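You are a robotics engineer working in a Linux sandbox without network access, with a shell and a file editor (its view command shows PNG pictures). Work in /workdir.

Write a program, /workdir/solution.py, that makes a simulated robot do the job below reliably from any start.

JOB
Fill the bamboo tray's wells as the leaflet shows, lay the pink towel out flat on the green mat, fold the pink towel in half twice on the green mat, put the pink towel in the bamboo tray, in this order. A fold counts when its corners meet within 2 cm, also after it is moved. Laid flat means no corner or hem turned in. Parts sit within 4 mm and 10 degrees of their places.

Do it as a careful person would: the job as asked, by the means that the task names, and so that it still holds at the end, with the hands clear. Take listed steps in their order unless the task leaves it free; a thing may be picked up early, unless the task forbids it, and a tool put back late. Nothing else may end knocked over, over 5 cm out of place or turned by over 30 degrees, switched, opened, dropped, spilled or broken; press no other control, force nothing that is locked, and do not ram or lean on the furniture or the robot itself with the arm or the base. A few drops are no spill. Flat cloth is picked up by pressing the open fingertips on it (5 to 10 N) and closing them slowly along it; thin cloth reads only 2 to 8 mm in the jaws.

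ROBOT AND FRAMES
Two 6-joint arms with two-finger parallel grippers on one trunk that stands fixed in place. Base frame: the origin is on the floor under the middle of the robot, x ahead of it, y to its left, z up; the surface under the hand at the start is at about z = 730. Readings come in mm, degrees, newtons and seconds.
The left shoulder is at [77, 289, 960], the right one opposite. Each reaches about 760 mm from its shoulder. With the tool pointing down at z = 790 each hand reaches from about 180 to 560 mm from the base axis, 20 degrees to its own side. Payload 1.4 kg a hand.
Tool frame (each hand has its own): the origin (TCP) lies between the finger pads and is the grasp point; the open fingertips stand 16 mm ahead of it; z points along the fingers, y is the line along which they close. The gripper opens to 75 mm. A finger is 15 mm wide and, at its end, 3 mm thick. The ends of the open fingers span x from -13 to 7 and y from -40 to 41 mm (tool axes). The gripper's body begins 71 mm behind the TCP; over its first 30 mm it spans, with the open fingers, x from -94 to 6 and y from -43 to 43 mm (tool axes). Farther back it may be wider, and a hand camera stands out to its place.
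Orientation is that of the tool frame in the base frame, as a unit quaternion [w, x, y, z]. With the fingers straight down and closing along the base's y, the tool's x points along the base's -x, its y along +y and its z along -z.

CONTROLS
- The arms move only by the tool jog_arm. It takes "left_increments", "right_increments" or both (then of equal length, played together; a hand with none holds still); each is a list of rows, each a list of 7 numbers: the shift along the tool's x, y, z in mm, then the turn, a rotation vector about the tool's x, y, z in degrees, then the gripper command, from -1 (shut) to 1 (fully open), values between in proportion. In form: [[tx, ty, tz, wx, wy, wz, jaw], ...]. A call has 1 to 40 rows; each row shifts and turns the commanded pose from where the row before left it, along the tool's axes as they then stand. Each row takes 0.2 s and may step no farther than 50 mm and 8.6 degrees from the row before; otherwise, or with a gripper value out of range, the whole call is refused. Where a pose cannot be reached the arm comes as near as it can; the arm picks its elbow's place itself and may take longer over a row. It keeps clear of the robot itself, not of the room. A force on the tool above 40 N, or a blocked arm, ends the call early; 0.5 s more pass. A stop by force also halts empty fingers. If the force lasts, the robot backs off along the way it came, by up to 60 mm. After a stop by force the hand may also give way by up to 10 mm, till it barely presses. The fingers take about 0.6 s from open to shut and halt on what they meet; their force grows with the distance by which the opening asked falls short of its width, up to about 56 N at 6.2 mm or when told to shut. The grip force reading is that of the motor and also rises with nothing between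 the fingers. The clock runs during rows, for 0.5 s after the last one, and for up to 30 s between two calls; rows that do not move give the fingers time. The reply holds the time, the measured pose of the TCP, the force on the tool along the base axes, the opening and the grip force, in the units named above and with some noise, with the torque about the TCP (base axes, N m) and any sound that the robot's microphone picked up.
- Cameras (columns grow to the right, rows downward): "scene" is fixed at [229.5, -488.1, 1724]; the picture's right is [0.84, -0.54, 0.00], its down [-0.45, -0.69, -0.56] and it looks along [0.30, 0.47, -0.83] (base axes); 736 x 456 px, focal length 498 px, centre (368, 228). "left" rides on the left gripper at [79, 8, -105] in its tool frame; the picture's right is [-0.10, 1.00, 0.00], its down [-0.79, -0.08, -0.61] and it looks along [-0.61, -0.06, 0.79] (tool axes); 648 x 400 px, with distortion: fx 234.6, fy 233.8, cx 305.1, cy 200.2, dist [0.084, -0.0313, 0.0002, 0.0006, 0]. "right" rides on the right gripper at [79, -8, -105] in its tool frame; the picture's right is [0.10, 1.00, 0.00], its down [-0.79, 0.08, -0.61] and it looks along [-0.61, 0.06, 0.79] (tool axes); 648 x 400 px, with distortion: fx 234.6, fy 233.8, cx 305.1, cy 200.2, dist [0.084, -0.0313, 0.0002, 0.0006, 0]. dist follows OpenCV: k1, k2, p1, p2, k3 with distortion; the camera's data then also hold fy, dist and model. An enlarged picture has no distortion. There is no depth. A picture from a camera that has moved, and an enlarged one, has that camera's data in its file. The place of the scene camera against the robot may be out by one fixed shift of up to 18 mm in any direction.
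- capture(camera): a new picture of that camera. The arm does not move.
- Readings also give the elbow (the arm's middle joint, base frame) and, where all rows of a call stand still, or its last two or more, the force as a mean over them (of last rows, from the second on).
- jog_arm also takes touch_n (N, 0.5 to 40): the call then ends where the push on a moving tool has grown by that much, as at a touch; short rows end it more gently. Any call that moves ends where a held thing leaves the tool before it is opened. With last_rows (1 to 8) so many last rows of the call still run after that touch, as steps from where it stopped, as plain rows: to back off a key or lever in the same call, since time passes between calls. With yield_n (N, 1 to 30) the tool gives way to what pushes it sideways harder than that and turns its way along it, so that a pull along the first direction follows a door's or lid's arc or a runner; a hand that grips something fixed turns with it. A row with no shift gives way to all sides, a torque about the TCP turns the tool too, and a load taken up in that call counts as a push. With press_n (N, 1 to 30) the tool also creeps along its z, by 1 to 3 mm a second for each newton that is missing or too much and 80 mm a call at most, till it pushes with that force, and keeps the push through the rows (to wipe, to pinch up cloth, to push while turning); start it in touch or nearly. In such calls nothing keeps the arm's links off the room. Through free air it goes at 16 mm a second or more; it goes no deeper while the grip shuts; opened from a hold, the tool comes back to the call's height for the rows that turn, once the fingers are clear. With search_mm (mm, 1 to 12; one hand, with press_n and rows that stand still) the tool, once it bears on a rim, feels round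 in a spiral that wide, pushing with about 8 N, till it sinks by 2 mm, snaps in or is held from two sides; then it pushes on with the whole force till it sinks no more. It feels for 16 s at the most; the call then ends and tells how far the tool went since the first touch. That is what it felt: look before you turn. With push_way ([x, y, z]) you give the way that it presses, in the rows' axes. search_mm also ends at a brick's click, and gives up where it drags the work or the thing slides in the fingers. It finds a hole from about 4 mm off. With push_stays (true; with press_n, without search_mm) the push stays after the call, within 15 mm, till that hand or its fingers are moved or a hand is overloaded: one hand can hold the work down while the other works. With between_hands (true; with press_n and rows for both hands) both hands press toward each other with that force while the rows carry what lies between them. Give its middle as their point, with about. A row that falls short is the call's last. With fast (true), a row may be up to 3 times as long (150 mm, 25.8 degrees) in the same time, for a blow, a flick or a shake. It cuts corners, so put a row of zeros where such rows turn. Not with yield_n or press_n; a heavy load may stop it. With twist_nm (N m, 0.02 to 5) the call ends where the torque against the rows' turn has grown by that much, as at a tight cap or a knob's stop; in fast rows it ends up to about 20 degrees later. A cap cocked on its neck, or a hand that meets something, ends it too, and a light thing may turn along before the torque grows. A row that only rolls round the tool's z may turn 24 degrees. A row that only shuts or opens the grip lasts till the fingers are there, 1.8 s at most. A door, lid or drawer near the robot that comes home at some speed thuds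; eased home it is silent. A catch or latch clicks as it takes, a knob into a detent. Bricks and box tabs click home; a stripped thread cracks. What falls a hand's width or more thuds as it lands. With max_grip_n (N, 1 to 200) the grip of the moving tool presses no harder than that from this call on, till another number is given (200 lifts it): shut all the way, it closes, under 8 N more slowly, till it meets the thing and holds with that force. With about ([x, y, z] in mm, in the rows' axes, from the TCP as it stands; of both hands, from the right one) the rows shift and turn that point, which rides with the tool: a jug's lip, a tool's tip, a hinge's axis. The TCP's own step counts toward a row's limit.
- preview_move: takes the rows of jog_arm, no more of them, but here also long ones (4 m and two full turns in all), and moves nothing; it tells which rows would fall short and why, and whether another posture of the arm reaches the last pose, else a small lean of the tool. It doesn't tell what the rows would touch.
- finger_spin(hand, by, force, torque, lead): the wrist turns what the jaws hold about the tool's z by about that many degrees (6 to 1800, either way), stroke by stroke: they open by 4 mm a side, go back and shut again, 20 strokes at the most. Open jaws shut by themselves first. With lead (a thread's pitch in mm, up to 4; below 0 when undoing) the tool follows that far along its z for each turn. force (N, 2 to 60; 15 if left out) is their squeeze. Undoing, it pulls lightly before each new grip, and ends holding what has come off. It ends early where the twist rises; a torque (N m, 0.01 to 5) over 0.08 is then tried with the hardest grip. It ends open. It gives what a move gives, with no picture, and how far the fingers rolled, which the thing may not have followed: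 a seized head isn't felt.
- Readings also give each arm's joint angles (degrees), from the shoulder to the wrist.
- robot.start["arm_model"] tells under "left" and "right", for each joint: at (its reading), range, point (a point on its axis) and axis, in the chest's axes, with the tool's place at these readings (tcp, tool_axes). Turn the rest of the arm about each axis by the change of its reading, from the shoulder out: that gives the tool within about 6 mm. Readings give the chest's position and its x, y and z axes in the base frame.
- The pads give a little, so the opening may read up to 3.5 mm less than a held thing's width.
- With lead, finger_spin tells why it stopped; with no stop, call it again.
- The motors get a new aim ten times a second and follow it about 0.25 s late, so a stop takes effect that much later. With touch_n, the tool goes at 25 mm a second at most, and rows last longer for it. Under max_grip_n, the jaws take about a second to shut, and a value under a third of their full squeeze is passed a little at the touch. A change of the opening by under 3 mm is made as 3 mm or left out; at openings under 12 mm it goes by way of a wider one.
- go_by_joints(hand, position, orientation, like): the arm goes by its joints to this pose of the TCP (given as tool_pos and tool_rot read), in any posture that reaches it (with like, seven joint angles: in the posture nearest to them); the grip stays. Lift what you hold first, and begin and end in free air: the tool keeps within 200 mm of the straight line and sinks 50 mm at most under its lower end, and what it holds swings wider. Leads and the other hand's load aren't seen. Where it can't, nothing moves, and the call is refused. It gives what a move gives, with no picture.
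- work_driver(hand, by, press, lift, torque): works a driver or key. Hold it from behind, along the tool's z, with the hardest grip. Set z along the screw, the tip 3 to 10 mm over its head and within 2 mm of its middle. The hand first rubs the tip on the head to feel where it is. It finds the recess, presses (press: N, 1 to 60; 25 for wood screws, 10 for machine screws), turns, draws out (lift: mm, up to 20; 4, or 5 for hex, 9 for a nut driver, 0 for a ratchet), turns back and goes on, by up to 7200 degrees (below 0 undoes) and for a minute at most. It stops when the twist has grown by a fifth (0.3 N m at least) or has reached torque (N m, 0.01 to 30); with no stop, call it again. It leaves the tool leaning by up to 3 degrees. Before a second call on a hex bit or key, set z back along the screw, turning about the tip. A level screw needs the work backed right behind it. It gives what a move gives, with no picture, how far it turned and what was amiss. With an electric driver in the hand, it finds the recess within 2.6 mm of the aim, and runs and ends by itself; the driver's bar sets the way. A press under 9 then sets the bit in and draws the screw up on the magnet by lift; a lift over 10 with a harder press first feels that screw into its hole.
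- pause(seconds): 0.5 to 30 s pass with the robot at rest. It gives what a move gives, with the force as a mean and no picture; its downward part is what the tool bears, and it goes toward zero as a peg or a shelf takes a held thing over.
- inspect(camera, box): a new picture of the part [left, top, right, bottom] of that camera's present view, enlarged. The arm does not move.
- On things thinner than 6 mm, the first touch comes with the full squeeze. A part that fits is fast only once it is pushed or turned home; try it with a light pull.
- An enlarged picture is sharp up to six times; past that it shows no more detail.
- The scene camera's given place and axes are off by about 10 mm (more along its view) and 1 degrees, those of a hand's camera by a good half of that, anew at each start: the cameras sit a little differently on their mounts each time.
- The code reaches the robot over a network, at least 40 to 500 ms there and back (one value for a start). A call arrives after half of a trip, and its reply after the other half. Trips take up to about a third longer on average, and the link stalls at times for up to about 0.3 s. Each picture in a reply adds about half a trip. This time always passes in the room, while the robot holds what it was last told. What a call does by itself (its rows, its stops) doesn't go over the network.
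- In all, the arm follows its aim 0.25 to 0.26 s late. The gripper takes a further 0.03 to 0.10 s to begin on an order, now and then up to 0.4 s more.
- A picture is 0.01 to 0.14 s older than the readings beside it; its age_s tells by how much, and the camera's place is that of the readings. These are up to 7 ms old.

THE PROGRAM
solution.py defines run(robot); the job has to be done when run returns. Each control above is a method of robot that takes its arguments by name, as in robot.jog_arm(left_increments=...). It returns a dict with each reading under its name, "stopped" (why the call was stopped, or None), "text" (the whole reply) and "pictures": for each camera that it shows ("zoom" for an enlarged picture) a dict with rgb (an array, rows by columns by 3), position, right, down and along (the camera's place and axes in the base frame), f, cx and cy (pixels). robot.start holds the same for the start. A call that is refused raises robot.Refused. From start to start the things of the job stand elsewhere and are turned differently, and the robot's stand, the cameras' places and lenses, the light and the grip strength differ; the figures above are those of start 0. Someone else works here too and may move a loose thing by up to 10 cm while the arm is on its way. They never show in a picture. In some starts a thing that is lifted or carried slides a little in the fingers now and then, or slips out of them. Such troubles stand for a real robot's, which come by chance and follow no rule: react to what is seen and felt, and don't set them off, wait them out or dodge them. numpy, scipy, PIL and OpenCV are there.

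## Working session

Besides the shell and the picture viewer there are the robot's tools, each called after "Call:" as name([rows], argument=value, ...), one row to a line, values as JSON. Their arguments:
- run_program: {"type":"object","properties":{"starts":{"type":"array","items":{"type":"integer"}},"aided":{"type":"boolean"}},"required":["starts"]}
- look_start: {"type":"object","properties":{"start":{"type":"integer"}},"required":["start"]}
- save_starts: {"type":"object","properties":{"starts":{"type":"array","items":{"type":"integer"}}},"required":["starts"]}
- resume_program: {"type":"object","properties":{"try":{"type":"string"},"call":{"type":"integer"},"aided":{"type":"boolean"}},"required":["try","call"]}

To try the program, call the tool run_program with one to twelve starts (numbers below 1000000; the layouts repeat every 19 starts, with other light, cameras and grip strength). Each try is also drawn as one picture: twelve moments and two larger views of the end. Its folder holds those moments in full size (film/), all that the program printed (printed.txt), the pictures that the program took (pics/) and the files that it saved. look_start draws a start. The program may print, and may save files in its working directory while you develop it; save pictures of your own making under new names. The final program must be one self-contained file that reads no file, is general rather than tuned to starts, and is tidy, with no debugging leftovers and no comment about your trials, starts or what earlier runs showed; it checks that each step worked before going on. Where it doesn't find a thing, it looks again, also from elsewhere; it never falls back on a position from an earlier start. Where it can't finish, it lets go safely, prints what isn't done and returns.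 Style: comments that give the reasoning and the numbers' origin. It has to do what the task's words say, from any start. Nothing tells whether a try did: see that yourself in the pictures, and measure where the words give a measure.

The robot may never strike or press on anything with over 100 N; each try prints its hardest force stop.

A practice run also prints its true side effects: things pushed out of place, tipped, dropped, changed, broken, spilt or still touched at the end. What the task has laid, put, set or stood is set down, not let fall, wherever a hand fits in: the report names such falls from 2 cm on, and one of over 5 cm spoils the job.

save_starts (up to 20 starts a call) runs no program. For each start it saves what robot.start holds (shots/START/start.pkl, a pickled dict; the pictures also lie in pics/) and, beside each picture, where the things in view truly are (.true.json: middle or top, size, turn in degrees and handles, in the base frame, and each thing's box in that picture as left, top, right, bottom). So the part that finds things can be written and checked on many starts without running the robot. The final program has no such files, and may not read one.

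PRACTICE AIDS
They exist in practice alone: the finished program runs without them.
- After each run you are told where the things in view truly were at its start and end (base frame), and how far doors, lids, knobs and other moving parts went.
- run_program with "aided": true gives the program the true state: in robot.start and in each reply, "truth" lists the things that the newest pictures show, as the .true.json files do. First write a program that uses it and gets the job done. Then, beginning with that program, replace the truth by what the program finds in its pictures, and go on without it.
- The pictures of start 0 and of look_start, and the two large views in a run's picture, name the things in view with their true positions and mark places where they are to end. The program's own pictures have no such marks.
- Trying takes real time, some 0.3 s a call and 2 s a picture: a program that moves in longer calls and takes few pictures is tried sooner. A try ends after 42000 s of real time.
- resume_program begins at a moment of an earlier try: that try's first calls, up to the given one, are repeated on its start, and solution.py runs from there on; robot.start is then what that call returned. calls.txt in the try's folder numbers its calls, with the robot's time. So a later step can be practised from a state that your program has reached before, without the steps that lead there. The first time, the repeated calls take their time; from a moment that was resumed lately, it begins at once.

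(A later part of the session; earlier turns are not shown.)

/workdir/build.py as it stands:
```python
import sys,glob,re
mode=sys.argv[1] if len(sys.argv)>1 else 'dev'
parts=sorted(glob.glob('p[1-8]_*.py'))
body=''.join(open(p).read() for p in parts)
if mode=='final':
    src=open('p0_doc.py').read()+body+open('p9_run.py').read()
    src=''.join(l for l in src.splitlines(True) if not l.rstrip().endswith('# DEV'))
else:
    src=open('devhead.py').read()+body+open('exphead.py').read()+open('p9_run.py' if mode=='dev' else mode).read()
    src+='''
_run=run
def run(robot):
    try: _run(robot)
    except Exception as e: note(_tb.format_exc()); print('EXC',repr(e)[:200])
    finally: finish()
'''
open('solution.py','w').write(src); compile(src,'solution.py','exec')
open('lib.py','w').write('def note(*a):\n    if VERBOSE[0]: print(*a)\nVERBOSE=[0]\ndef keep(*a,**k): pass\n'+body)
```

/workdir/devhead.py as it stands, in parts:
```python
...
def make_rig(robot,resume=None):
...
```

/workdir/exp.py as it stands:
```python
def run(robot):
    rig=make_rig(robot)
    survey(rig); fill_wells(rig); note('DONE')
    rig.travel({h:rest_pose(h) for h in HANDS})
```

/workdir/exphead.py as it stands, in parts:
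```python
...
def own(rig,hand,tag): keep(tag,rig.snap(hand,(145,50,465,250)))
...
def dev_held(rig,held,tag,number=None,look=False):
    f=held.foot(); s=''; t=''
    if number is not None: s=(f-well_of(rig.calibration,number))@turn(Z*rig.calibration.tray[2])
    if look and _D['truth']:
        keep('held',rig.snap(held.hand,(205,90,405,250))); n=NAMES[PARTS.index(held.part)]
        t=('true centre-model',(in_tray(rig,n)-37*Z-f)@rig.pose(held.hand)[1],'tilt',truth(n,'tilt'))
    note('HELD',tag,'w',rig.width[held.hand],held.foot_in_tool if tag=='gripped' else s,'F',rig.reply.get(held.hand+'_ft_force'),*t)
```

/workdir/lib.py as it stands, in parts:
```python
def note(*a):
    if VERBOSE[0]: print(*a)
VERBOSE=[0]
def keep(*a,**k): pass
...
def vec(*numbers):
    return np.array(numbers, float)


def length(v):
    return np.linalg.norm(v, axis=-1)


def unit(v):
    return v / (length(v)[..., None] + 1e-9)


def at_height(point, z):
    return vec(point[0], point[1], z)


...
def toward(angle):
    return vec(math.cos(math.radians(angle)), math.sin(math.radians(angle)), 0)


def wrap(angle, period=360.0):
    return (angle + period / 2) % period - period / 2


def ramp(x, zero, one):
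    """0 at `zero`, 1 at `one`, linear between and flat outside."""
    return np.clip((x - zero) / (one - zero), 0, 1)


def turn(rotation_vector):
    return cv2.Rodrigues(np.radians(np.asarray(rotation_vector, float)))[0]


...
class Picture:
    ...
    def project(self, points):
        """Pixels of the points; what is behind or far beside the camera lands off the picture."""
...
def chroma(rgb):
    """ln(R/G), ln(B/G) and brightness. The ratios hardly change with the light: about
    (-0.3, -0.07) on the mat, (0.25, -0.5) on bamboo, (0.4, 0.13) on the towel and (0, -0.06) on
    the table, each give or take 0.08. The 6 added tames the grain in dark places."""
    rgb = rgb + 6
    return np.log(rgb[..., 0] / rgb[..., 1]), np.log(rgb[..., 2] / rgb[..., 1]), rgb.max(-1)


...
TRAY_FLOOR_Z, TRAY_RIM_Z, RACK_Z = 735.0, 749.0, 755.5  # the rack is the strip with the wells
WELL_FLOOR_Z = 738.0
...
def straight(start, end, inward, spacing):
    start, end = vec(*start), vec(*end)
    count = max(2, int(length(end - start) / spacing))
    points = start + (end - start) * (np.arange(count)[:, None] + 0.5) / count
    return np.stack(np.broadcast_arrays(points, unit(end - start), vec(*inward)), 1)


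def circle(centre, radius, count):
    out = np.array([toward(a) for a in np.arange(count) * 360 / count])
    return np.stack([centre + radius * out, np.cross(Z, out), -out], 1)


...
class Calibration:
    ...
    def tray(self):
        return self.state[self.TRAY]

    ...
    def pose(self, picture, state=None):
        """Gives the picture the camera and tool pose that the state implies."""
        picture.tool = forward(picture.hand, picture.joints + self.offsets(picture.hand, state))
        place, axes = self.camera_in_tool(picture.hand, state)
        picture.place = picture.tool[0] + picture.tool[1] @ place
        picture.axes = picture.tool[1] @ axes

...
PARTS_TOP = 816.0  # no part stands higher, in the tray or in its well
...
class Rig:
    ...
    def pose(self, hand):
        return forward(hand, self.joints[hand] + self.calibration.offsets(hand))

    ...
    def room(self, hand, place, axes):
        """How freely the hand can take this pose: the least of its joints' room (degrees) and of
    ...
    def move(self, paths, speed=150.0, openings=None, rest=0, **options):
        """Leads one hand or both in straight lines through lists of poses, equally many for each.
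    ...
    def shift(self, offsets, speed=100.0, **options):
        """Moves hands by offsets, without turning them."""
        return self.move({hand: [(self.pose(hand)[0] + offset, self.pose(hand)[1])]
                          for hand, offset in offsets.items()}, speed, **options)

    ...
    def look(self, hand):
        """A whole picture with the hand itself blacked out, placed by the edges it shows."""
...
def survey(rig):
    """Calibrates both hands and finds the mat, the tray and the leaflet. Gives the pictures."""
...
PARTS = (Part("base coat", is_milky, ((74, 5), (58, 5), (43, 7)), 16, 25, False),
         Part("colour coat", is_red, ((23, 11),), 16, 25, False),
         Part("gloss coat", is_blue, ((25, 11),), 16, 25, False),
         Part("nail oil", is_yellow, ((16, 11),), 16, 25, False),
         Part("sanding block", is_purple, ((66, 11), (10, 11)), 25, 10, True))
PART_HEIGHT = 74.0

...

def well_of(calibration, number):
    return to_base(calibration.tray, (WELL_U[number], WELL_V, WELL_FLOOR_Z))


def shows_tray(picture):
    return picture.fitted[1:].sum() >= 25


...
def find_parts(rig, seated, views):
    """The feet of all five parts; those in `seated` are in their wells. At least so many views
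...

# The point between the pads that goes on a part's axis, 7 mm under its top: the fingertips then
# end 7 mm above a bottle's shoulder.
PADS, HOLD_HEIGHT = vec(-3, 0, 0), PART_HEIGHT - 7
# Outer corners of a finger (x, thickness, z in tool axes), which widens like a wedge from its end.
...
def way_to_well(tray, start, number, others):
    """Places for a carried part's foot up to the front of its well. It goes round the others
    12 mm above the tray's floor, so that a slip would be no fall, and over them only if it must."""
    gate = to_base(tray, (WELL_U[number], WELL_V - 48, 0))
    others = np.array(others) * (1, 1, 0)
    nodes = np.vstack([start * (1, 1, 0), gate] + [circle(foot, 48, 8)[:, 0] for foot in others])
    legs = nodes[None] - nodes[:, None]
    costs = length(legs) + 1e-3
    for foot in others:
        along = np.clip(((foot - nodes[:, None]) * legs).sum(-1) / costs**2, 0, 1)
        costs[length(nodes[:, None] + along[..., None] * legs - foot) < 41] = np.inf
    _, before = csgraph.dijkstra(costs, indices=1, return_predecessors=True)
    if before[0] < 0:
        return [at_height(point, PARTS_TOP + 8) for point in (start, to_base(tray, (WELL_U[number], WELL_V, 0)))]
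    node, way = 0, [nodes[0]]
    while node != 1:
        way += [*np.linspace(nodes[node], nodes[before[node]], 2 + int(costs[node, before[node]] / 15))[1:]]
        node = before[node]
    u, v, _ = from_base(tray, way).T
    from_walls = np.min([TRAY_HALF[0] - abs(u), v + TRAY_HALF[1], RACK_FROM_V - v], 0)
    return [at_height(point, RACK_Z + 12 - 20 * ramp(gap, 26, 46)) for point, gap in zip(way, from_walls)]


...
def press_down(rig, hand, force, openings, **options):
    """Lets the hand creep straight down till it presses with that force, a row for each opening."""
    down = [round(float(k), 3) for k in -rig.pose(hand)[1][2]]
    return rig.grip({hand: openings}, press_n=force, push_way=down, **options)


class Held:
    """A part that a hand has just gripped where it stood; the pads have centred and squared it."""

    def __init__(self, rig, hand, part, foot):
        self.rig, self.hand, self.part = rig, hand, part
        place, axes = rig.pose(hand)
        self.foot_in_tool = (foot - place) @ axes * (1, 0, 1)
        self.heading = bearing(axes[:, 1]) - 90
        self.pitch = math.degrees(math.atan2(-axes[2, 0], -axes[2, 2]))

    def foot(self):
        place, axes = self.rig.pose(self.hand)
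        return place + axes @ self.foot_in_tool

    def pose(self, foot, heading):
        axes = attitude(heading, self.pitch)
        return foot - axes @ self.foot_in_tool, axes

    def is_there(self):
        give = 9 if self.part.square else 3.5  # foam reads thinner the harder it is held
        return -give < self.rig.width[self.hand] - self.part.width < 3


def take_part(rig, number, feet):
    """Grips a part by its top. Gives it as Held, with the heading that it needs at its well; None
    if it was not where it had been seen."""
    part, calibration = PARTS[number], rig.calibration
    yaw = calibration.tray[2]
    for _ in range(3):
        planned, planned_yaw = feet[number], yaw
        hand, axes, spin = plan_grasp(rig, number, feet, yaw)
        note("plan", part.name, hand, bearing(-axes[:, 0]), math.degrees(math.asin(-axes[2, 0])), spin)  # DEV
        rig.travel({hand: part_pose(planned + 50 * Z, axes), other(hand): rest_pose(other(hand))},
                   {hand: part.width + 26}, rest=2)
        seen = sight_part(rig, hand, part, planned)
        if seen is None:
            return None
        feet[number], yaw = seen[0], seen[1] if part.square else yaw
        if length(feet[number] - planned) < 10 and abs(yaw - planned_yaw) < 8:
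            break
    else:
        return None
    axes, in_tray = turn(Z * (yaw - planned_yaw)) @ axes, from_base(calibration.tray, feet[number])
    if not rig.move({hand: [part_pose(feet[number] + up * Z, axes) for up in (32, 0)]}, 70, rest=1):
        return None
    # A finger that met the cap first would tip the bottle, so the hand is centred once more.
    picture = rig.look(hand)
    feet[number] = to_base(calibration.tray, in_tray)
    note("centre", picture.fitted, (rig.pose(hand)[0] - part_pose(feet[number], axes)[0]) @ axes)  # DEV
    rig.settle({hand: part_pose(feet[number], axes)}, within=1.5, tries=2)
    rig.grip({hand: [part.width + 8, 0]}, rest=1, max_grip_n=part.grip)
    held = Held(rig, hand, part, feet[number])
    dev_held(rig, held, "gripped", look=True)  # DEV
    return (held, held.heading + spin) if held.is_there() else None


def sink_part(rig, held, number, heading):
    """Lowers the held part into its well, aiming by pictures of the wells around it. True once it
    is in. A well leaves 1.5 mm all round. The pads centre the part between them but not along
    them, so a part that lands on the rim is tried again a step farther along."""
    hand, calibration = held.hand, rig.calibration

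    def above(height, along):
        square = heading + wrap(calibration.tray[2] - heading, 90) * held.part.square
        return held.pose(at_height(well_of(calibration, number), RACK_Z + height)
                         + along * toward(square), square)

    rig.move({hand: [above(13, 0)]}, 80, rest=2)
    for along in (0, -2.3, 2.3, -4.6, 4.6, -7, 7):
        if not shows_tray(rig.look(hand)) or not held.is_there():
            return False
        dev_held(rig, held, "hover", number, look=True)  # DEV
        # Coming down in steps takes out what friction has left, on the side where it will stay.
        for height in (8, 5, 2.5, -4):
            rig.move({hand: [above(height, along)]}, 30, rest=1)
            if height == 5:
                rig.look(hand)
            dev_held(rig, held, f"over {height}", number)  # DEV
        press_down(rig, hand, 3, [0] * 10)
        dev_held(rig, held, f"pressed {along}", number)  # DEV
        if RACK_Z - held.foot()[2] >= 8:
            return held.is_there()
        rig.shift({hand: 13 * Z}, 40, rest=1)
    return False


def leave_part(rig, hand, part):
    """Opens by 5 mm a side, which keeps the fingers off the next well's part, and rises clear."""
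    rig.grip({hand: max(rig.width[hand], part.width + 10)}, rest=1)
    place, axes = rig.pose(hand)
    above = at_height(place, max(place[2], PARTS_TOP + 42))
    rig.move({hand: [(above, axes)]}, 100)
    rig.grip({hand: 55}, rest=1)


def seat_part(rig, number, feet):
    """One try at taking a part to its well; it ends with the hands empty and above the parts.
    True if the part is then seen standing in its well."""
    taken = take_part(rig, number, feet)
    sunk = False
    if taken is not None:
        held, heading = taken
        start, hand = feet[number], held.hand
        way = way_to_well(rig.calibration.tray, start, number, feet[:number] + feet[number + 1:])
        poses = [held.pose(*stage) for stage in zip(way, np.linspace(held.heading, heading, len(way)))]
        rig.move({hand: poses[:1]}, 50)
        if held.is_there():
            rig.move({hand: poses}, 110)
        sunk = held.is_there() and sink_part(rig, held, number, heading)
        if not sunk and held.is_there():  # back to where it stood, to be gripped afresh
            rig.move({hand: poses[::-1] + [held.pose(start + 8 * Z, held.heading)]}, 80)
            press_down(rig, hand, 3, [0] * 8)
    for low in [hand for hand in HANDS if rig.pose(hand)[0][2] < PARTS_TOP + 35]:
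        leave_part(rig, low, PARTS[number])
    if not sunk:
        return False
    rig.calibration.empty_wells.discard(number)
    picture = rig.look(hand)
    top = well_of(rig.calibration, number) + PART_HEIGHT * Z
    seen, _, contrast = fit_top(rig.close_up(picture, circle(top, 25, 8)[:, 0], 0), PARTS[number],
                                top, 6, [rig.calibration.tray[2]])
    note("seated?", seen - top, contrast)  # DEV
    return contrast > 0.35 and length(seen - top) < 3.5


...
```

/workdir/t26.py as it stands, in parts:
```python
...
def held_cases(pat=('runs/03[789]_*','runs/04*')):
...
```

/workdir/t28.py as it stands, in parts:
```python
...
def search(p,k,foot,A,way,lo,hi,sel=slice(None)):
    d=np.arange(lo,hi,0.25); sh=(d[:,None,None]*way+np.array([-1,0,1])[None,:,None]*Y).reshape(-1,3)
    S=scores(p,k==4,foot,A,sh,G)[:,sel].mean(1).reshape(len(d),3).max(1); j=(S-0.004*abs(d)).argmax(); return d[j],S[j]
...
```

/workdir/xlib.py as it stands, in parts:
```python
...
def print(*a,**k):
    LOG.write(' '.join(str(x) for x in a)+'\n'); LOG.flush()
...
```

```bash
cd /workdir && python - <<'E'
s=open('p4_parts.py').read()
s=s.replace('''def well_of(calibration, number):''','''def part_edges(part):
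    """Points and tangents, five to a piece, of the level edges that a hand's camera sees on a part
    in its jaws. The foot is the origin and x points to the camera. Also gives how many of the
    pieces come before those of the top, which is often too dark between the fingers."""
    if part.square:
        edges = [straight((x, -9, z), (x, 9, z), -X, 17.9 / count)
                 for x, z, count in ((12.2, 0, 20), (12.2, PART_HEIGHT, 10), (-12.2, PART_HEIGHT, 10))]
        return np.vstack(edges), 4
    # The rim of the glass foot, the cap's lower end and the white ring on its top.
    foot, cap = (np.roll(circle(z * Z, radius, count), seen // 2, 0)[:seen]
                 for z, radius, count, seen in ((0.2, 13.8, 76, 30), (39.3, 8, 38, 15)))
    return np.vstack([foot, cap, circle(PART_HEIGHT * Z, 6.9, 30)]), 9


def edge_contrast(picture, points, tangents):
    """For each piece of five points, the root of how much more the colour changes across it than
    along it, in 1.2 mm."""
    per_mm = picture.focal[0] / 160  # a held part is about 160 mm from the camera
    view = np.log(cv2.GaussianBlur(picture.rgb, (0, 0), 0.3 * per_mm) + 25)
    pixels = picture.project(points)
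    way = unit(picture.project(points + tangents) - pixels)
    right, down = (cv2.remap(cv2.Sobel(view, -1, *order) * per_mm * 1.2 / 8,
                             *np.float32(pixels).transpose(2, 0, 1), cv2.INTER_LINEAR)
                   for order in ((1, 0), (0, 1)))
    across, along = ((right * a + down * b).reshape(len(points), -1, 5, 3)
                     for a, b in ((way[..., 1:], -way[..., :1]), (way[..., :1], way[..., 1:])))
    return np.sqrt(np.maximum(length(across.mean(2)) - length(along).mean(2), 0))


def well_of(calibration, number):''')
s=s.replace('''# The point between the pads that goes on a part's axis, 7 mm under its top: the fingertips then
# end 7 mm above a bottle's shoulder.
PADS, HOLD_HEIGHT = vec(-3, 0, 0), PART_HEIGHT - 7''','''# The point between the pads that goes on a part's axis, 10 mm under its top: the fingertips then
# end 6 mm or more above a bottle's shoulder.
PADS, HOLD_HEIGHT = vec(-3, 0, 0), PART_HEIGHT - 10
CARRY_GAP = 17  # under a carried part: room for it to slide, yet too little for a fall''')
s=s.replace('''It goes round the others
    12 mm above the tray's floor, so that a slip would be no fall, and over them only if it must."""''','''It goes round the others
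    just above the tray's floor, and over them only if it must."""''')
s=s.replace("at_height(point, PARTS_TOP + 8) for point","at_height(point, PARTS_TOP + CARRY_GAP) for point")
s=s.replace("return [at_height(point, RACK_Z + 12 - 20 * ramp(gap, 26, 46)) for point, gap in zip(way, from_walls)]",
"return [at_height(point, RACK_Z + CARRY_GAP - (RACK_Z - TRAY_FLOOR_Z) * ramp(gap, 26, 46))\n            for point, gap in zip(way, from_walls)]")
s=s.replace('''        self.pitch = math.degrees(math.atan2(-axes[2, 0], -axes[2, 2]))
''','''        self.pitch = math.degrees(math.atan2(-axes[2, 0], -axes[2, 2]))
        # A bottle's faint edges tell its place about as well as the look before the grip did.
        self.follow(self.snap(), X, (-7, 7), 1 if part.square else 0.5, top=False)

    def snap(self):
        picture = self.rig.snap(self.hand, HELD_BOX)
        keep("held", picture)  # DEV
        return picture

    def follow(self, picture, way, limits, trust=1.0, top=True, least=0.0):
        """Finds how far the part lies off along a way (in the axes of part_edges) and takes that
        into account, unless it is less than `least`."""
        place, axes = picture.tool
        near = unit(at_height(axes[:, 0], 0))
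        upright = np.stack([near, np.cross(Z, near), Z], 1)
        edges, below_top = part_edges(self.part)
        offsets = np.arange(*limits, 0.25)
        shifts = (offsets[:, None, None] * way + np.array([-Y, 0 * Y, Y])).reshape(-1, 1, 3)
        contrast = edge_contrast(picture, place + axes @ self.foot_in_tool
                                 + (shifts + edges[:, 0]) @ upright.T, edges[:, 1] @ upright.T)
        score = contrast[:, :None if top else below_top].mean(1).reshape(-1, 3).max(1)
        offset = offsets[np.argmax(score - 0.004 * abs(offsets))]
        note("follow", way, offset, score.max())  # DEV
        if score.max() > 0.3 and abs(offset) >= least:
            self.foot_in_tool = self.foot_in_tool + trust * offset * (upright @ way) @ axes

    def check(self):
        """Follows what has happened in the jaws: any part may slide, and the soft block may also
        tilt, which moves its foot along the pads. False if the part has slipped out."""
        if self.is_there():
            picture = self.snap()
            self.follow(picture, -Z, (-8, 22), least=4)
            if self.part.square:
                self.follow(picture, X, (-12, 12), top=False)
        return self.is_there()
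''')
s=s.replace('''class Held:''','''HELD_BOX = (205, 80, 405, 250)  # holds all of a gripped part


class Held:''')
a=s.index('def sink_part('); b=s.index('def leave_part(')
s=s[:a]+'''def sink_part(rig, held, number, heading):
    """Lowers the held part into its well, aiming by pictures of the wells around it. True once it
    is in. A well leaves 1.5 mm all round. The pads centre the part between them but not along
    them, so a part that lands on the rim is tried again a step farther along. The block tilts a
    little at each miss, and gets fewer tries."""
    hand, calibration = held.hand, rig.calibration

    def above(height, along):
        square = heading + wrap(calibration.tray[2] - heading, 90) * held.part.square
        return held.pose(at_height(well_of(calibration, number), RACK_Z + height)
                         + along * toward(square), square)

    def depth():
        return RACK_Z - held.foot()[2]

    for along in (0, 0) if held.part.square else (0, -2.3, 2.3, -4.6, 4.6):
        rig.move({hand: [above(CARRY_GAP, along)]}, 80, rest=2)
        if not shows_tray(rig.look(hand)) or not held.check():
            return False
        dev_held(rig, held, "hover", number, look=True)  # DEV
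        # Coming down in steps takes out what friction has left, on the side where it will stay.
        for height in (10, 7, 4.5, 3, 2):
            rig.move({hand: [above(height, along)]}, 30, rest=1)
            if height == 7:
                rig.look(hand)
            dev_held(rig, held, f"over {height}", number)  # DEV
            if height < 5 and length((rig.pose(hand)[0] - above(0, along)[0])[:2]) < 0.9:
                break
        rig.move({hand: [above(-3, along)]}, 30, rest=1)
        dev_held(rig, held, f"over -3", number)  # DEV
        before = -math.inf
        while before + 3 < depth() < RACK_Z - WELL_FLOOR_Z - 2:
            before = depth()
            press_down(rig, hand, 3, [0] * 10)
            dev_held(rig, held, f"pressed {along}", number)  # DEV
        if not held.check() or depth() >= 10:
            return held.is_there()
        rig.shift({hand: (depth() + 8) * Z}, 40)
    return False


'''+s[b:]
s=s.replace('''        if not sunk and held.is_there():  # back to where it stood, to be gripped afresh
            rig.move({hand: poses[::-1] + [held.pose(start + 8 * Z, held.heading)]}, 80)
            press_down(rig, hand, 3, [0] * 8)''','''        if not sunk and held.is_there():  # back to where it stood, to be gripped afresh
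            rig.move({hand: [held.pose(*stage) for stage in stages[::-1]]}, 80, rest=1)
            if held.check():
                rig.move({hand: [held.pose(start + 3 * Z, held.heading)]}, 40)
                press_down(rig, hand, 3, [0] * 8)''')
s=s.replace('''        poses = [held.pose(*stage) for stage in zip(way, np.linspace(held.heading, heading, len(way)))]
        rig.move({hand: poses[:1]}, 50)
        if held.is_there():
            rig.move({hand: poses}, 110)''','''        stages = list(zip(way, np.linspace(held.heading, heading, len(way))))
        rig.move({hand: [held.pose(*stages[0])]}, 50, rest=1)
        if held.check():
            rig.move({hand: [held.pose(*stage) for stage in stages]}, 110)''')
s=s.replace("top, 6, [rig.calibration.tray[2]])","top, 7, [rig.calibration.tray[2]])").replace("return contrast > 0.35 and length(seen - top) < 3.5","return contrast > 0.4 and length(seen - top) < 5")
s=s.replace('((66, 11), (10, 11)), 25, 10, True)','((66, 11), (10, 11)), 25, 14, True)')
s=s.replace('''    held = Held(rig, hand, part, feet[number])
    dev_held(rig, held, "gripped", look=True)  # DEV
''','''    held = Held(rig, hand, part, feet[number])
    dev_held(rig, held, "gripped", look=True)  # DEV
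''')
open('p4_parts.py','w').write(s)
s=open('exphead.py').read()
s=s.replace("keep('held',rig.snap(held.hand,(205,90,405,250))); n=","n=")
open('exphead.py','w').write(s)
E
python build.py exp.py && python -c "
from lib import *
for k in (0,4):
    e,n=part_edges(PARTS[k]); print(e.shape,e[0],e[29 if k==0 else 19,0])"
```

```text
(75, 3, 3) [[  4.48085268 -13.05227794   0.2       ]
 [  0.94581724   0.32469947  -0.        ]
 [ -0.32469947   0.94581724  -0.        ]] [ 5.54339686 12.63767191  0.2       ]
(40, 3, 3) [[12.2  -8.55  0.  ]
 [ 0.    1.    0.  ]
 [-1.   -0.   -0.  ]] [12.2   8.55  0.  ]
```

Call:
run_program(starts=[28,8,4], aided=true)

```text
start 28: the program ran to its end; ended at 197 s after 168 calls; force stops 0; side effects: none; picture: runs/040_start28/film.png
truly, at the start (base frame, mm): base coat bottle middle [435.0, -355.0, 772.0], turned -90.0 degrees; colour coat bottle middle [370.0, -305.0, 772.0], turned -90.0 degrees; gloss coat bottle middle [305.0, -255.0, 772.0], turned -90.0 degrees; nail oil bottle middle [440.0, -255.0, 772.0], turned -90.0 degrees; sanding block middle [300.0, -353.0, 772.0], turned -90.0 degrees; pink towel middle [430.0, 200.0, 755.0], its own corners [[479.0, 296.0, 733.0], [383.0, 202.0, 733.0], [327.0, 128.0, 733.0], [563.0, 257.0, 733.0]], 27% lying open; green mat top [510.0, 15.0, 730.0], turned 90.0 degrees; bamboo tray top [373.0, -305.0, 735.0], turned -90.0 degrees; swatch stick middle [474.0, -518.0, 748.0], turned 89.0 degrees; swatch stick middle [508.0, -518.0, 748.0], turned 90.0 degrees; bamboo tray middle [400.0, -305.0, 743.0], turned -90.0 degrees; swatch stick middle [541.0, -518.0, 748.0], turned 91.0 degrees; stick rest middle [560.0, -520.0, 737.0], turned -90.0 degrees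; swatch stick middle [579.0, -518.0, 748.0], turned 89.0 degrees; swatch stick middle [613.0, -518.0, 748.0], turned 90.0 degrees
truly, at the end (base frame, mm): base coat bottle middle [536.0, -228.0, 775.0], turned -90.0 degrees; colour coat bottle middle [536.0, -267.0, 775.0], turned -89.0 degrees; gloss coat bottle middle [536.0, -308.0, 775.0], turned -90.0 degrees; nail oil bottle middle [537.0, -347.0, 775.0], turned -90.0 degrees; sanding block middle [537.0, -385.0, 775.0], turned -90.0 degrees; pink towel middle [430.0, 200.0, 755.0], its own corners [[479.0, 296.0, 733.0], [383.0, 202.0, 733.0], [327.0, 128.0, 733.0], [563.0, 257.0, 733.0]], 27% lying open; green mat top [510.0, 15.0, 730.0], turned 90.0 degrees; bamboo tray top [374.0, -305.0, 735.0], turned -90.0 degrees; bamboo tray middle [400.0, -305.0, 743.0], turned -90.0 degrees; swatch stick middle [474.0, -518.0, 748.0], turned 89.0 degrees; swatch stick middle [508.0, -518.0, 748.0], turned 90.0 degrees; swatch stick middle [541.0, -518.0, 748.0], turned 91.0 degrees; stick rest middle [560.0, -520.0, 737.0], turned -90.0 degrees; swatch stick middle [579.0, -518.0, 748.0], turned 89.0 degrees; swatch stick middle [613.0, -518.0, 748.0], turned 90.0 degrees

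start 8: the program ran to its end; ended at 415 s after 253 calls; force stops 0; side effects: none; picture: runs/040_start8/film.png
truly, at the start (base frame, mm): base coat bottle middle [435.0, -128.0, 772.0], turned 161.0 degrees; colour coat bottle middle [504.0, -83.0, 772.0], turned 161.0 degrees; gloss coat bottle middle [572.0, -37.0, 772.0], turned 161.0 degrees; nail oil bottle middle [528.0, -165.0, 772.0], turned 161.0 degrees; sanding block middle [481.0, -1.0, 772.0], turned 161.0 degrees; pink towel middle [535.0, 327.0, 752.0], its own corners [[610.0, 407.0, 733.0], [486.0, 353.0, 734.0], [418.0, 314.0, 733.0], [691.0, 312.0, 734.0]], 29% lying open; green mat top [560.0, 115.0, 730.0], turned 90.0 degrees; bamboo tray top [503.0, -86.0, 735.0], turned 161.0 degrees; swatch stick middle [524.0, -418.0, 748.0], turned 89.0 degrees; swatch stick middle [558.0, -418.0, 748.0], turned 90.0 degrees; swatch stick middle [591.0, -418.0, 748.0], turned 91.0 degrees; stick rest middle [610.0, -420.0, 737.0], turned -90.0 degrees; swatch stick middle [629.0, -418.0, 748.0], turned 89.0 degrees; bamboo tray middle [494.0, -111.0, 743.0], turned 161.0 degrees; fan stand middle [575.0, -635.0, 762.0], turned -90.0 degrees; swatch stick middle [663.0, -418.0, 748.0], turned 90.0 degrees
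truly, at the end (base frame, mm): base coat bottle middle [523.0, -266.0, 775.0], turned 161.0 degrees; colour coat bottle middle [485.0, -253.0, 775.0], turned 161.0 degrees; gloss coat bottle middle [448.0, -240.0, 775.0], turned 161.0 degrees; nail oil bottle middle [410.0, -227.0, 775.0], turned 161.0 degrees; sanding block middle [383.0, -217.0, 788.0], turned 162.0 degrees; pink towel middle [535.0, 327.0, 752.0], its own corners [[610.0, 407.0, 733.0], [486.0, 353.0, 734.0], [418.0, 314.0, 733.0], [691.0, 312.0, 734.0]], 29% lying open; green mat top [560.0, 115.0, 730.0], turned 90.0 degrees; bamboo tray top [503.0, -86.0, 735.0], turned 161.0 degrees; bamboo tray middle [494.0, -111.0, 743.0], turned 161.0 degrees; swatch stick middle [524.0, -418.0, 748.0], turned 89.0 degrees; swatch stick middle [558.0, -418.0, 748.0], turned 90.0 degrees; swatch stick middle [591.0, -418.0, 748.0], turned 91.0 degrees; swatch stick middle [629.0, -418.0, 748.0], turned 89.0 degrees; stick rest middle [610.0, -420.0, 737.0], turned -90.0 degrees; swatch stick middle [663.0, -418.0, 748.0], turned 90.0 degrees; swatch stick middle [696.0, -418.0, 748.0], turned 91.0 degrees
EXC Trouble('the sanding block does not go into its well')

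start 4: the program ran to its end; ended at 475 s after 362 calls; force stops 0; side effects: none; picture: runs/040_start4/film.png
truly, at the start (base frame, mm): base coat bottle middle [378.0, -283.0, 772.0], turned -175.0 degrees; colour coat bottle middle [422.0, -214.0, 772.0], turned -175.0 degrees; gloss coat bottle middle [466.0, -145.0, 772.0], turned -175.0 degrees; nail oil bottle middle [478.0, -279.0, 772.0], turned -175.0 degrees; sanding block middle [368.0, -149.0, 772.0], turned -175.0 degrees; pink towel middle [493.0, 240.0, 751.0], its own corners [[572.0, 317.0, 733.0], [453.0, 256.0, 732.0], [382.0, 179.0, 733.0], [642.0, 247.0, 733.0]], 29% lying open; green mat top [510.0, 15.0, 730.0], turned 90.0 degrees; bamboo tray top [423.0, -218.0, 735.0], turned -175.0 degrees; swatch stick middle [474.0, -518.0, 748.0], turned 89.0 degrees; swatch stick middle [508.0, -518.0, 748.0], turned 90.0 degrees; bamboo tray middle [425.0, -244.0, 743.0], turned -175.0 degrees; swatch stick middle [541.0, -518.0, 748.0], turned 91.0 degrees; stick rest middle [560.0, -520.0, 737.0], turned -90.0 degrees; swatch stick middle [579.0, -518.0, 748.0], turned 89.0 degrees; swatch stick middle [613.0, -518.0, 748.0], turned 90.0 degrees
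truly, at the end (base frame, mm): base coat bottle middle [516.0, -373.0, 775.0], turned -175.0 degrees; colour coat bottle middle [475.0, -377.0, 775.0], turned -175.0 degrees; gloss coat bottle middle [434.0, -380.0, 775.0], turned -175.0 degrees; nail oil bottle middle [396.0, -383.0, 775.0], turned -175.0 degrees; sanding block middle [322.0, -391.0, 761.0], turned 5.0 degrees; pink towel middle [493.0, 240.0, 751.0], its own corners [[572.0, 317.0, 733.0], [453.0, 256.0, 732.0], [382.0, 179.0, 733.0], [642.0, 247.0, 733.0]], 29% lying open; green mat top [510.0, 15.0, 730.0], turned 90.0 degrees; bamboo tray top [423.0, -218.0, 735.0], turned -175.0 degrees; bamboo tray middle [425.0, -244.0, 743.0], turned -175.0 degrees; swatch stick middle [474.0, -518.0, 748.0], turned 89.0 degrees; swatch stick middle [508.0, -518.0, 748.0], turned 90.0 degrees; swatch stick middle [541.0, -518.0, 748.0], turned 91.0 degrees; stick rest middle [560.0, -520.0, 737.0], turned -90.0 degrees; swatch stick middle [579.0, -518.0, 748.0], turned 89.0 degrees; swatch stick middle [613.0, -518.0, 748.0], turned 90.0 degrees; swatch stick middle [646.0, -518.0, 748.0], turned 91.0 degrees
EXC Trouble('the sanding block does not go into its well')
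```

```bash
cd /workdir && cat > ps.py <<'E'
import sys,glob,re
for f in sorted(glob.glob('runs/'+sys.argv[1]+'_*')):
    out=f[5:]+':'
    for l in open(f+'/log.txt'):
        w=l.split()
        if len(w)<3: 
            continue
        if w[2]=='plan': out+=f'\n  {w[1]} {w[3]} p{w[-2]}'
        elif w[2]=='follow' and '-1.' in l and abs(float(w[-2]))>=4: out+=f' SLIDE{w[-2]}'
        elif w[2]=='HELD' and w[3]=='hover' and 'model' in l: out+=' h'+re.sub(r'\s+',' ',l[l.index('model')+5:].strip())
        elif w[2]=='HELD' and w[3]=='pressed': out+=' P'+re.sub(r'\s+',' ',re.search(r'\[[^\]]*\]',l)[0])
        elif w[2]=='seated?': out+=' seated'+re.sub(r'\s+',' ',l[l.index('['):].strip())[:-5]
        elif 'Trouble' in l: out+=' '+l.strip()
    print(out)
E
python ps.py 040 | cut -c1-260
```

```text
040_start28:
  29s base p5.0 h[-0.1 -0.4 -0.3] tilt 1 P[-0.6 0.2 1.1] seated[ 0.2 -0.1 0. ] 0.92
  62s colour p5.0 h[-1.3 0. -1.1] tilt 1 P[-0. -0.6 1.6] seated[0.5 0.6 0. ] 1.01
  94s gloss p5.0 h[ 0.3 0.1 -0.7] tilt 0 P[0.1 0.2 1.1] seated[ 0.5 -0.1 0. ] 1.25
  128s nail p5.0 h[-0.2 -0.6 0.9] tilt 0 P[-0.3 0.2 1.6] seated[0.7 1.3 0. ] 0.70
  159s sanding p5.0 h[ 1.8 -0.7 -1.4] tilt 0 P[0.2 1.5 2.1] P[ 0. 1.2 -2.8] SLIDE21.2 seated[1.6 0.7 0. ] 0.67
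040_start4:
  30s base p5.0 h[-1.8 0.9 0.6] tilt 1 P[0.2 0.4 3.1] P[ 0.1 0.6 -0.5] seated[ 0.9 -0.2 0. ] 0.72
  69s colour p5.0 h[-1.4 0.6 -0.5] tilt 1 P[ 0. -0.4 1.5] seated[-0.2 -0.3 0. ] 0.83
  104s gloss p5.0 h[-0. 0.6 -1.4] tilt 0 P[0.5 0.7 1.5] seated[-0.9 0.2 0. ] 1.22
  137s nail p5.0 h[-1.3 0.3 -1.5] tilt 1 P[0.1 0.3 4.8] P[ 0.1 0.9 -2.2] seated[0.6 0.7 0. ] 0.85
  173s sanding p5.0 h[-0.1 -0.9 -1.7] tilt 1 P[-0.7 -0.5 16.2] h[-7. -0.8 -0.5] tilt 2 P[ 1.2 0.4 17.2] SLIDE-6.2
  237s sanding p5.0 h[ 0.3 -0.5 -1.7] tilt 1 P[ 1. -1.3 16.8] h[-7.8 -0.7 -0.9] tilt 0 P[ 1.1 -0.6 16.7] SLIDE-5.5
  301s sanding p5.0 h[ 1. -0.4 -1.8] tilt 1 P[ 1.4 1.1 16.2] h[-0.1 -0.6 -1.9] tilt 0 P[ 0.7 -1.7 15.8]
  367s sanding p5.0 h[ 0.3 -0.8 -2. ] tilt 1 P[ 1.1 0.2 16.1] h[-8.2 -0.6 -1.9] tilt 0 P[ 0.2 0.2 16.7] SLIDE-7.2
  430s sanding p5.0 h[ 0.2 -0.9 -1.3] tilt 1 P[ 1.2 0. 17.1] h[-7. -0.6 -0.2] tilt 1 P[ 1.8 0.5 17.2] SLIDE13.2 seated[-5.5 -3.8 0. ] 0.5 raise Trouble(f"the {part.name} does not go into its well") <run_path>.Trouble: the sanding block does not go into its wel
040_start8:
  38s base p5.0 h[-0.5 -0.5 -0.2] tilt 0 P[0.4 1. 1.7] SLIDE-8.0 SLIDE5.8 h[-1. 0.1 2.5] tilt 0 P[-0.7 1.1 4.9] P[-1. 1.2 1. ] SLIDE-8.0 SLIDE8.5 h[-1. -0.6 1.6] tilt 0 P[-0.8 0.3 3. ] P[-0.8 0.3 1.6] SLIDE-7.2 SLIDE6.8 h[-1.5 0.4 2.6] tilt 0 P[1.1 0.4 0.9] se
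  141s colour p5.0 h[-0.6 -0.7 0.4] tilt 1 P[0. 1.3 2.4] P[-0.4 1. -0.2] seated[ 0.2 -0.8 0. ] 1.10
  190s gloss p30.0 h[ 1. 0.1 -1.2] tilt 0 P[-1.1 0.7 -1.5] seated[ 1.1 -0.2 0. ] 1.04
  234s nail p5.0 h[-0. 0.4 0.8] tilt 1 P[0.3 0.7 5.2] P[0. 1. 1.1] seated[ 1.1 -0.6 0. ] 0.82
  282s sanding p15.0
  286s sanding p15.0 h[ 0.3 -1.3 -1. ] tilt 1 P[-3. 0.2 15.2] SLIDE15.0 seated[ 6.7 -2. 0. ] 0.344
  343s sanding p5.0
  349s sanding p5.0
  364s sanding p5.0
  368s sanding p5.0
  383s sanding p5.0
  387s sanding p5.0
  406s sanding p5.0
  409s sanding p5.0 raise Trouble(f"the {part.name} does not go into its well") <run_path>.Trouble: the sanding block does not go into its well
```

```bash
cd /workdir && python - <<'E'
s=open('p4_parts.py').read()
s=s.replace('''    in its jaws. The foot is the origin and x points to the camera. Also gives how many of the
    pieces come before those of the top, which is often too dark between the fingers."""
    if part.square:
        edges = [straight((x, -9, z), (x, 9, z), -X, 17.9 / count)
                 for x, z, count in ((12.2, 0, 20), (12.2, PART_HEIGHT, 10), (-12.2, PART_HEIGHT, 10))]
        return np.vstack(edges), 4
    # The rim of the glass foot, the cap's lower end and the white ring on its top.
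    foot, cap = (np.roll(circle(z * Z, radius, count), seen // 2, 0)[:seen]
                 for z, radius, count, seen in ((0.2, 13.8, 76, 30), (39.3, 8, 38, 15)))
    return np.vstack([foot, cap, circle(PART_HEIGHT * Z, 6.9, 30)]), 9
''','''    in its jaws; the foot is the origin and x points to the camera. The first set tells best where
    the part is along the pads, the second how far it has slid."""
    if part.square:  # the near edge of its foot; the far edge of its top
        return [straight((x, -8, z), (x, 8, z), -X, 0.79)
                for x, z in ((BLOCK_HALF, 0), (-BLOCK_HALF, PART_HEIGHT))]
    # The rim of the glass foot and the cap's lower end; with them, the white ring on its top.
    low = np.vstack([np.roll(circle(z * Z, radius, count), seen // 2, 0)[:seen]
                     for z, radius, count, seen in ((0.2, 13.8, 76, 30), (39.3, 8, 38, 15))])
    return low, np.vstack([low, circle(PART_HEIGHT * Z, 6.9, 30)])
''')
s=s.replace("PART_HEIGHT = 74.0","PART_HEIGHT, BLOCK_HALF = 74.0, 12.2")
s=s.replace('''def edge_contrast(picture, points, tangents):
    """For each piece of five points, the root of how much more the colour changes across it than
    along it, in 1.2 mm."""
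    per_mm = picture.focal[0] / 160  # a held part is about 160 mm from the camera
    view = np.log(cv2.GaussianBlur(picture.rgb, (0, 0), 0.3 * per_mm) + 25)
''','''def edge_contrast(picture, part, points, tangents):
    """For each piece of five points, the root of how much more the colour changes across it than
    along it, in 1.2 mm. For the block only purple counts, as the rack's edges run beside its own."""
    per_mm = picture.focal[0] / 160  # a held part is about 160 mm from the camera
    view = cv2.GaussianBlur(picture.rgb, (0, 0), 0.3 * per_mm)
    view = np.dstack([ramp(chroma(view)[1], -0.1, 0.4)] * 3) if part.square else np.log(view + 25)
''')
a=s.index("        # A bottle's faint edges tell"); b=s.index("    def foot(self):")
s=s[:a]+'''        # A bottle's faint edges tell its place about as well as the look before the grip did.
        self.edges = part_edges(part)
        self.follow(self.snap(), self.edges[0], X, (-7, 7), 1 if part.square else 0.5)

    def snap(self):
        picture = self.rig.snap(self.hand, HELD_BOX)
        keep("held", picture)  # DEV
        return picture

    def follow(self, picture, edges, way, limits, trust=1.0, least=0.0):
        """Finds how far the part's edges lie off along a way (in the axes of part_edges) and takes
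        that into account, unless it is less than `least`."""
        place, axes = picture.tool
        near = unit(at_height(axes[:, 0], 0))
        upright = np.stack([near, np.cross(Z, near), Z], 1)
        offsets = np.arange(*limits, 0.25)
        shifts = (offsets[:, None, None] * way + np.array([-Y, 0 * Y, Y])).reshape(-1, 1, 3)
        points = place + axes @ self.foot_in_tool + (shifts + edges[:, 0]) @ upright.T
        score = edge_contrast(picture, self.part, points, edges[:, 1] @ upright.T).mean(1)
        score = score.reshape(-1, 3).max(1)
        offset = offsets[np.argmax(score - 0.004 * abs(offsets))]
        note("follow", way, offset, score.max())  # DEV
        if score.max() > 0.3 and abs(offset) >= least:
            self.foot_in_tool = self.foot_in_tool + trust * offset * (upright @ way) @ axes

    def check(self):
        """Follows what has happened to the lifted part: it may slide, and the soft block may also
        tilt, which moves its foot along the pads. False if the part has slipped out."""
        if self.is_there():
            picture = self.snap()
            self.follow(picture, self.edges[1], -Z, (-6, 22), least=4.5)
            if self.part.square:
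                self.follow(picture, self.edges[0], X, (-12, 12))
        return self.is_there()

'''+s[b:]
a=s.index('def sink_part('); b=s.index('def leave_part(')
s=s[:a]+'''def lower_bottle(rig, held, number, heading, along):
    """A well leaves a bottle 1.5 mm all round, and its rounded foot finds the way from 1 mm more.
    Coming down in steps takes out what friction has left, on the side where it will stay."""
    def above(height):
        return held.pose(at_height(well_of(rig.calibration, number), RACK_Z + height)
                         + along * toward(heading), heading)

    for height in (10, 7, 4.5, 3, 2):
        rig.move({held.hand: [above(height)]}, 30, rest=1)
        if height == 7:
            rig.look(held.hand)
        if height < 5 and length((rig.pose(held.hand)[0] - above(0)[0])[:2]) < 0.9:
            break
    rig.move({held.hand: [above(-3)]}, 30, rest=1)


def lower_block(rig, held, number, heading, side):
    """The block has 1 mm all round and foam does not slide off a rim. So it is tilted: its lowest
    corner dips in well clear of the walls, goes over into the well's outer corner (on this `side`
    of the rack, if the arm reaches), and there the block rights itself as it sinks."""
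    def stage(side, inset, height, tilt):
        tray = rig.calibration.tray
        diagonal = turn(Z * tray[2]) @ vec(1, side, 0)
        foot = at_height(well_of(rig.calibration, number), RACK_Z + height) - inset * diagonal
        place, axes = held.pose(foot, heading + wrap(tray[2] - heading, 90))
        corner, lean = foot + BLOCK_HALF * diagonal, turn(np.cross(Z, unit(diagonal)) * tilt)
        return corner + lean @ (place - corner), lean @ axes

    side = max(side, -side, key=lambda s: min(rig.room(held.hand, *stage(s, -2.5, -3.5, 18)), 1))
    rig.move({held.hand: [stage(side, 4, 8, 18)]}, 80, rest=2)
    rig.look(held.hand)
    for inset, height, tilt in ((4, 3, 18), (4, -3.5, 18), (-2.5, -3.5, 18), (-2, -7, 9), (-0.5, -10, 0)):
        rig.move({held.hand: [stage(side, inset, height, tilt)]}, 30, rest=1)
        dev_held(rig, held, f"stage {inset} {height} {tilt}", number)  # DEV


def sink_part(rig, held, number, heading):
    """Lowers the held part into its well, aiming by pictures of the rack. True once it is in. The
    pads centre a bottle between them but not along them, so one that lands on the rim is tried
    again a step farther along."""
    hand = held.hand

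    def depth():
        return RACK_Z - held.foot()[2]

    lower, variants = ((lower_block, (-1, 1)) if held.part.square
                       else (lower_bottle, (0, -2.3, 2.3, -4.6, 4.6, 0)))
    for variant in variants:
        above = at_height(well_of(rig.calibration, number), RACK_Z + CARRY_GAP)
        rig.move({hand: [held.pose(above, heading)]}, 80, rest=2)
        if not shows_tray(rig.look(hand)) or not held.check():
            return False
        dev_held(rig, held, "hover", number, look=True)  # DEV
        lower(rig, held, number, heading, variant)
        before = -math.inf
        while before + 3 < depth() < RACK_Z - WELL_FLOOR_Z - 2:
            before = depth()
            press_down(rig, hand, 3, [0] * 10)
            dev_held(rig, held, f"pressed {variant}", number)  # DEV
        if depth() >= 12:
            return held.is_there()
        rig.shift({hand: (depth() + 8) * Z}, 40)
    return False


'''+s[b:]
open('p4_parts.py','w').write(s)
E
cat > exp.py <<'E'
def run(robot):
    rig=make_rig(robot)
    survey(rig)
    for k in range(2):
        note('seat',seat_part(rig,4,find_parts(rig,set(),2)))
        break
E
python build.py exp.py; cat > t29.py <<'E'
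from t26 import *
import lib,re
logs={}; lib.VERBOSE[0]=0
for f,n,p,k,foot,tilt in held_cases(('runs/039_start8','runs/040*')):
    if k!=4 or tilt>20: continue
    h=Held.__new__(Held); h.part=PARTS[4]; h.edges=part_edges(h.part); P,T=p.tool; f0=(foot-P)@T*(1,0,1); h.foot_in_tool=f0.copy()
    h.follow(p,h.edges[1],-Z,(-6,22)); a=(h.foot_in_tool-f0)@T.T; h.foot_in_tool=f0.copy(); h.follow(p,h.edges[0],X,(-12,12)); b=(h.foot_in_tool-f0)
    print(f'{f[9:]}#{n} t{tilt} s{-a[2]:.1f} x{b[0]:.1f}',end=' | ')
E
python t29.py
```

```text
8#195 t0 s-0.5 x0.5 | 8#200 t0 s-0.8 x0.0 | 8#209 t5 s-2.0 x2.2 | 8#218 t11 s-2.3 x5.1 | 8#227 t12 s-1.3 x6.0 | 8#236 t13 s-1.2 x5.5 | 8#245 t14 s-1.8 x6.5 | 8#254 t17 s-1.2 x7.5 | 28#146 t0 s-0.5 x-1.0 | 28#148 t0 s-0.3 x-0.7 | 28#152 t0 s-0.5 x-0.7 | 28#162 t0 s3.3 x-5.5 | 4#150 t0 s-0.0 x-1.5 | 4#152 t0 s-1.0 x-1.7 | 4#156 t1 s2.2 x1.0 | 4#165 t1 s1.0 x0.5 | 4#169 t2 s-0.0 x0.7 | 4#178 t1 s1.5 x1.2 | 4#181 t1 s-3.7 x-4.2 | 4#198 t0 s0.2 x-1.2 | 4#200 t0 s-1.2 x-2.5 | 4#204 t1 s2.3 x0.7 | 4#211 t0 s2.2 x0.7 | 4#215 t0 s1.2 x0.2 | 4#223 t0 s1.8 x0.2 | 4#226 t0 s-2.2 x-3.7 | 4#244 t0 s-0.2 x-1.7 | 4#246 t0 s-1.0 x-2.0 | 4#250 t1 s1.2 x0.2 | 4#258 t1 s1.2 x0.5 | 4#262 t0 s1.2 x0.5 | 4#270 t1 s1.0 x0.5 | 4#273 t1 s-2.0 x-2.7 | 4#290 t0 s-0.3 x-2.0 | 4#292 t0 s-1.3 x-2.2 | 4#296 t1 s1.8 x0.7 | 4#303 t0 s1.3 x0.7 | 4#307 t0 s1.5 x0.7 | 4#314 t0 s1.2 x0.0 | 4#317 t0 s-2.2 x-3.2 | 4#333 t0 s0.3 x-2.0 | 4#335 t0 s-0.5 x-2.0 | 4#339 t1 s2.2 x0.5 | 4#346 t1 s1.0 x0.7 | 4#350 t1 s0.5 x0.5 | 4#357 t0 s2.0 x0.7 | 8#191 t0 s-1.5 x-1.4 | 8#193 t1 s-3.0 x-2.2 | 8#197 t1 s-1.0 x-0.2 | 8#205 t4 s-0.7 x2.4 | 
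```

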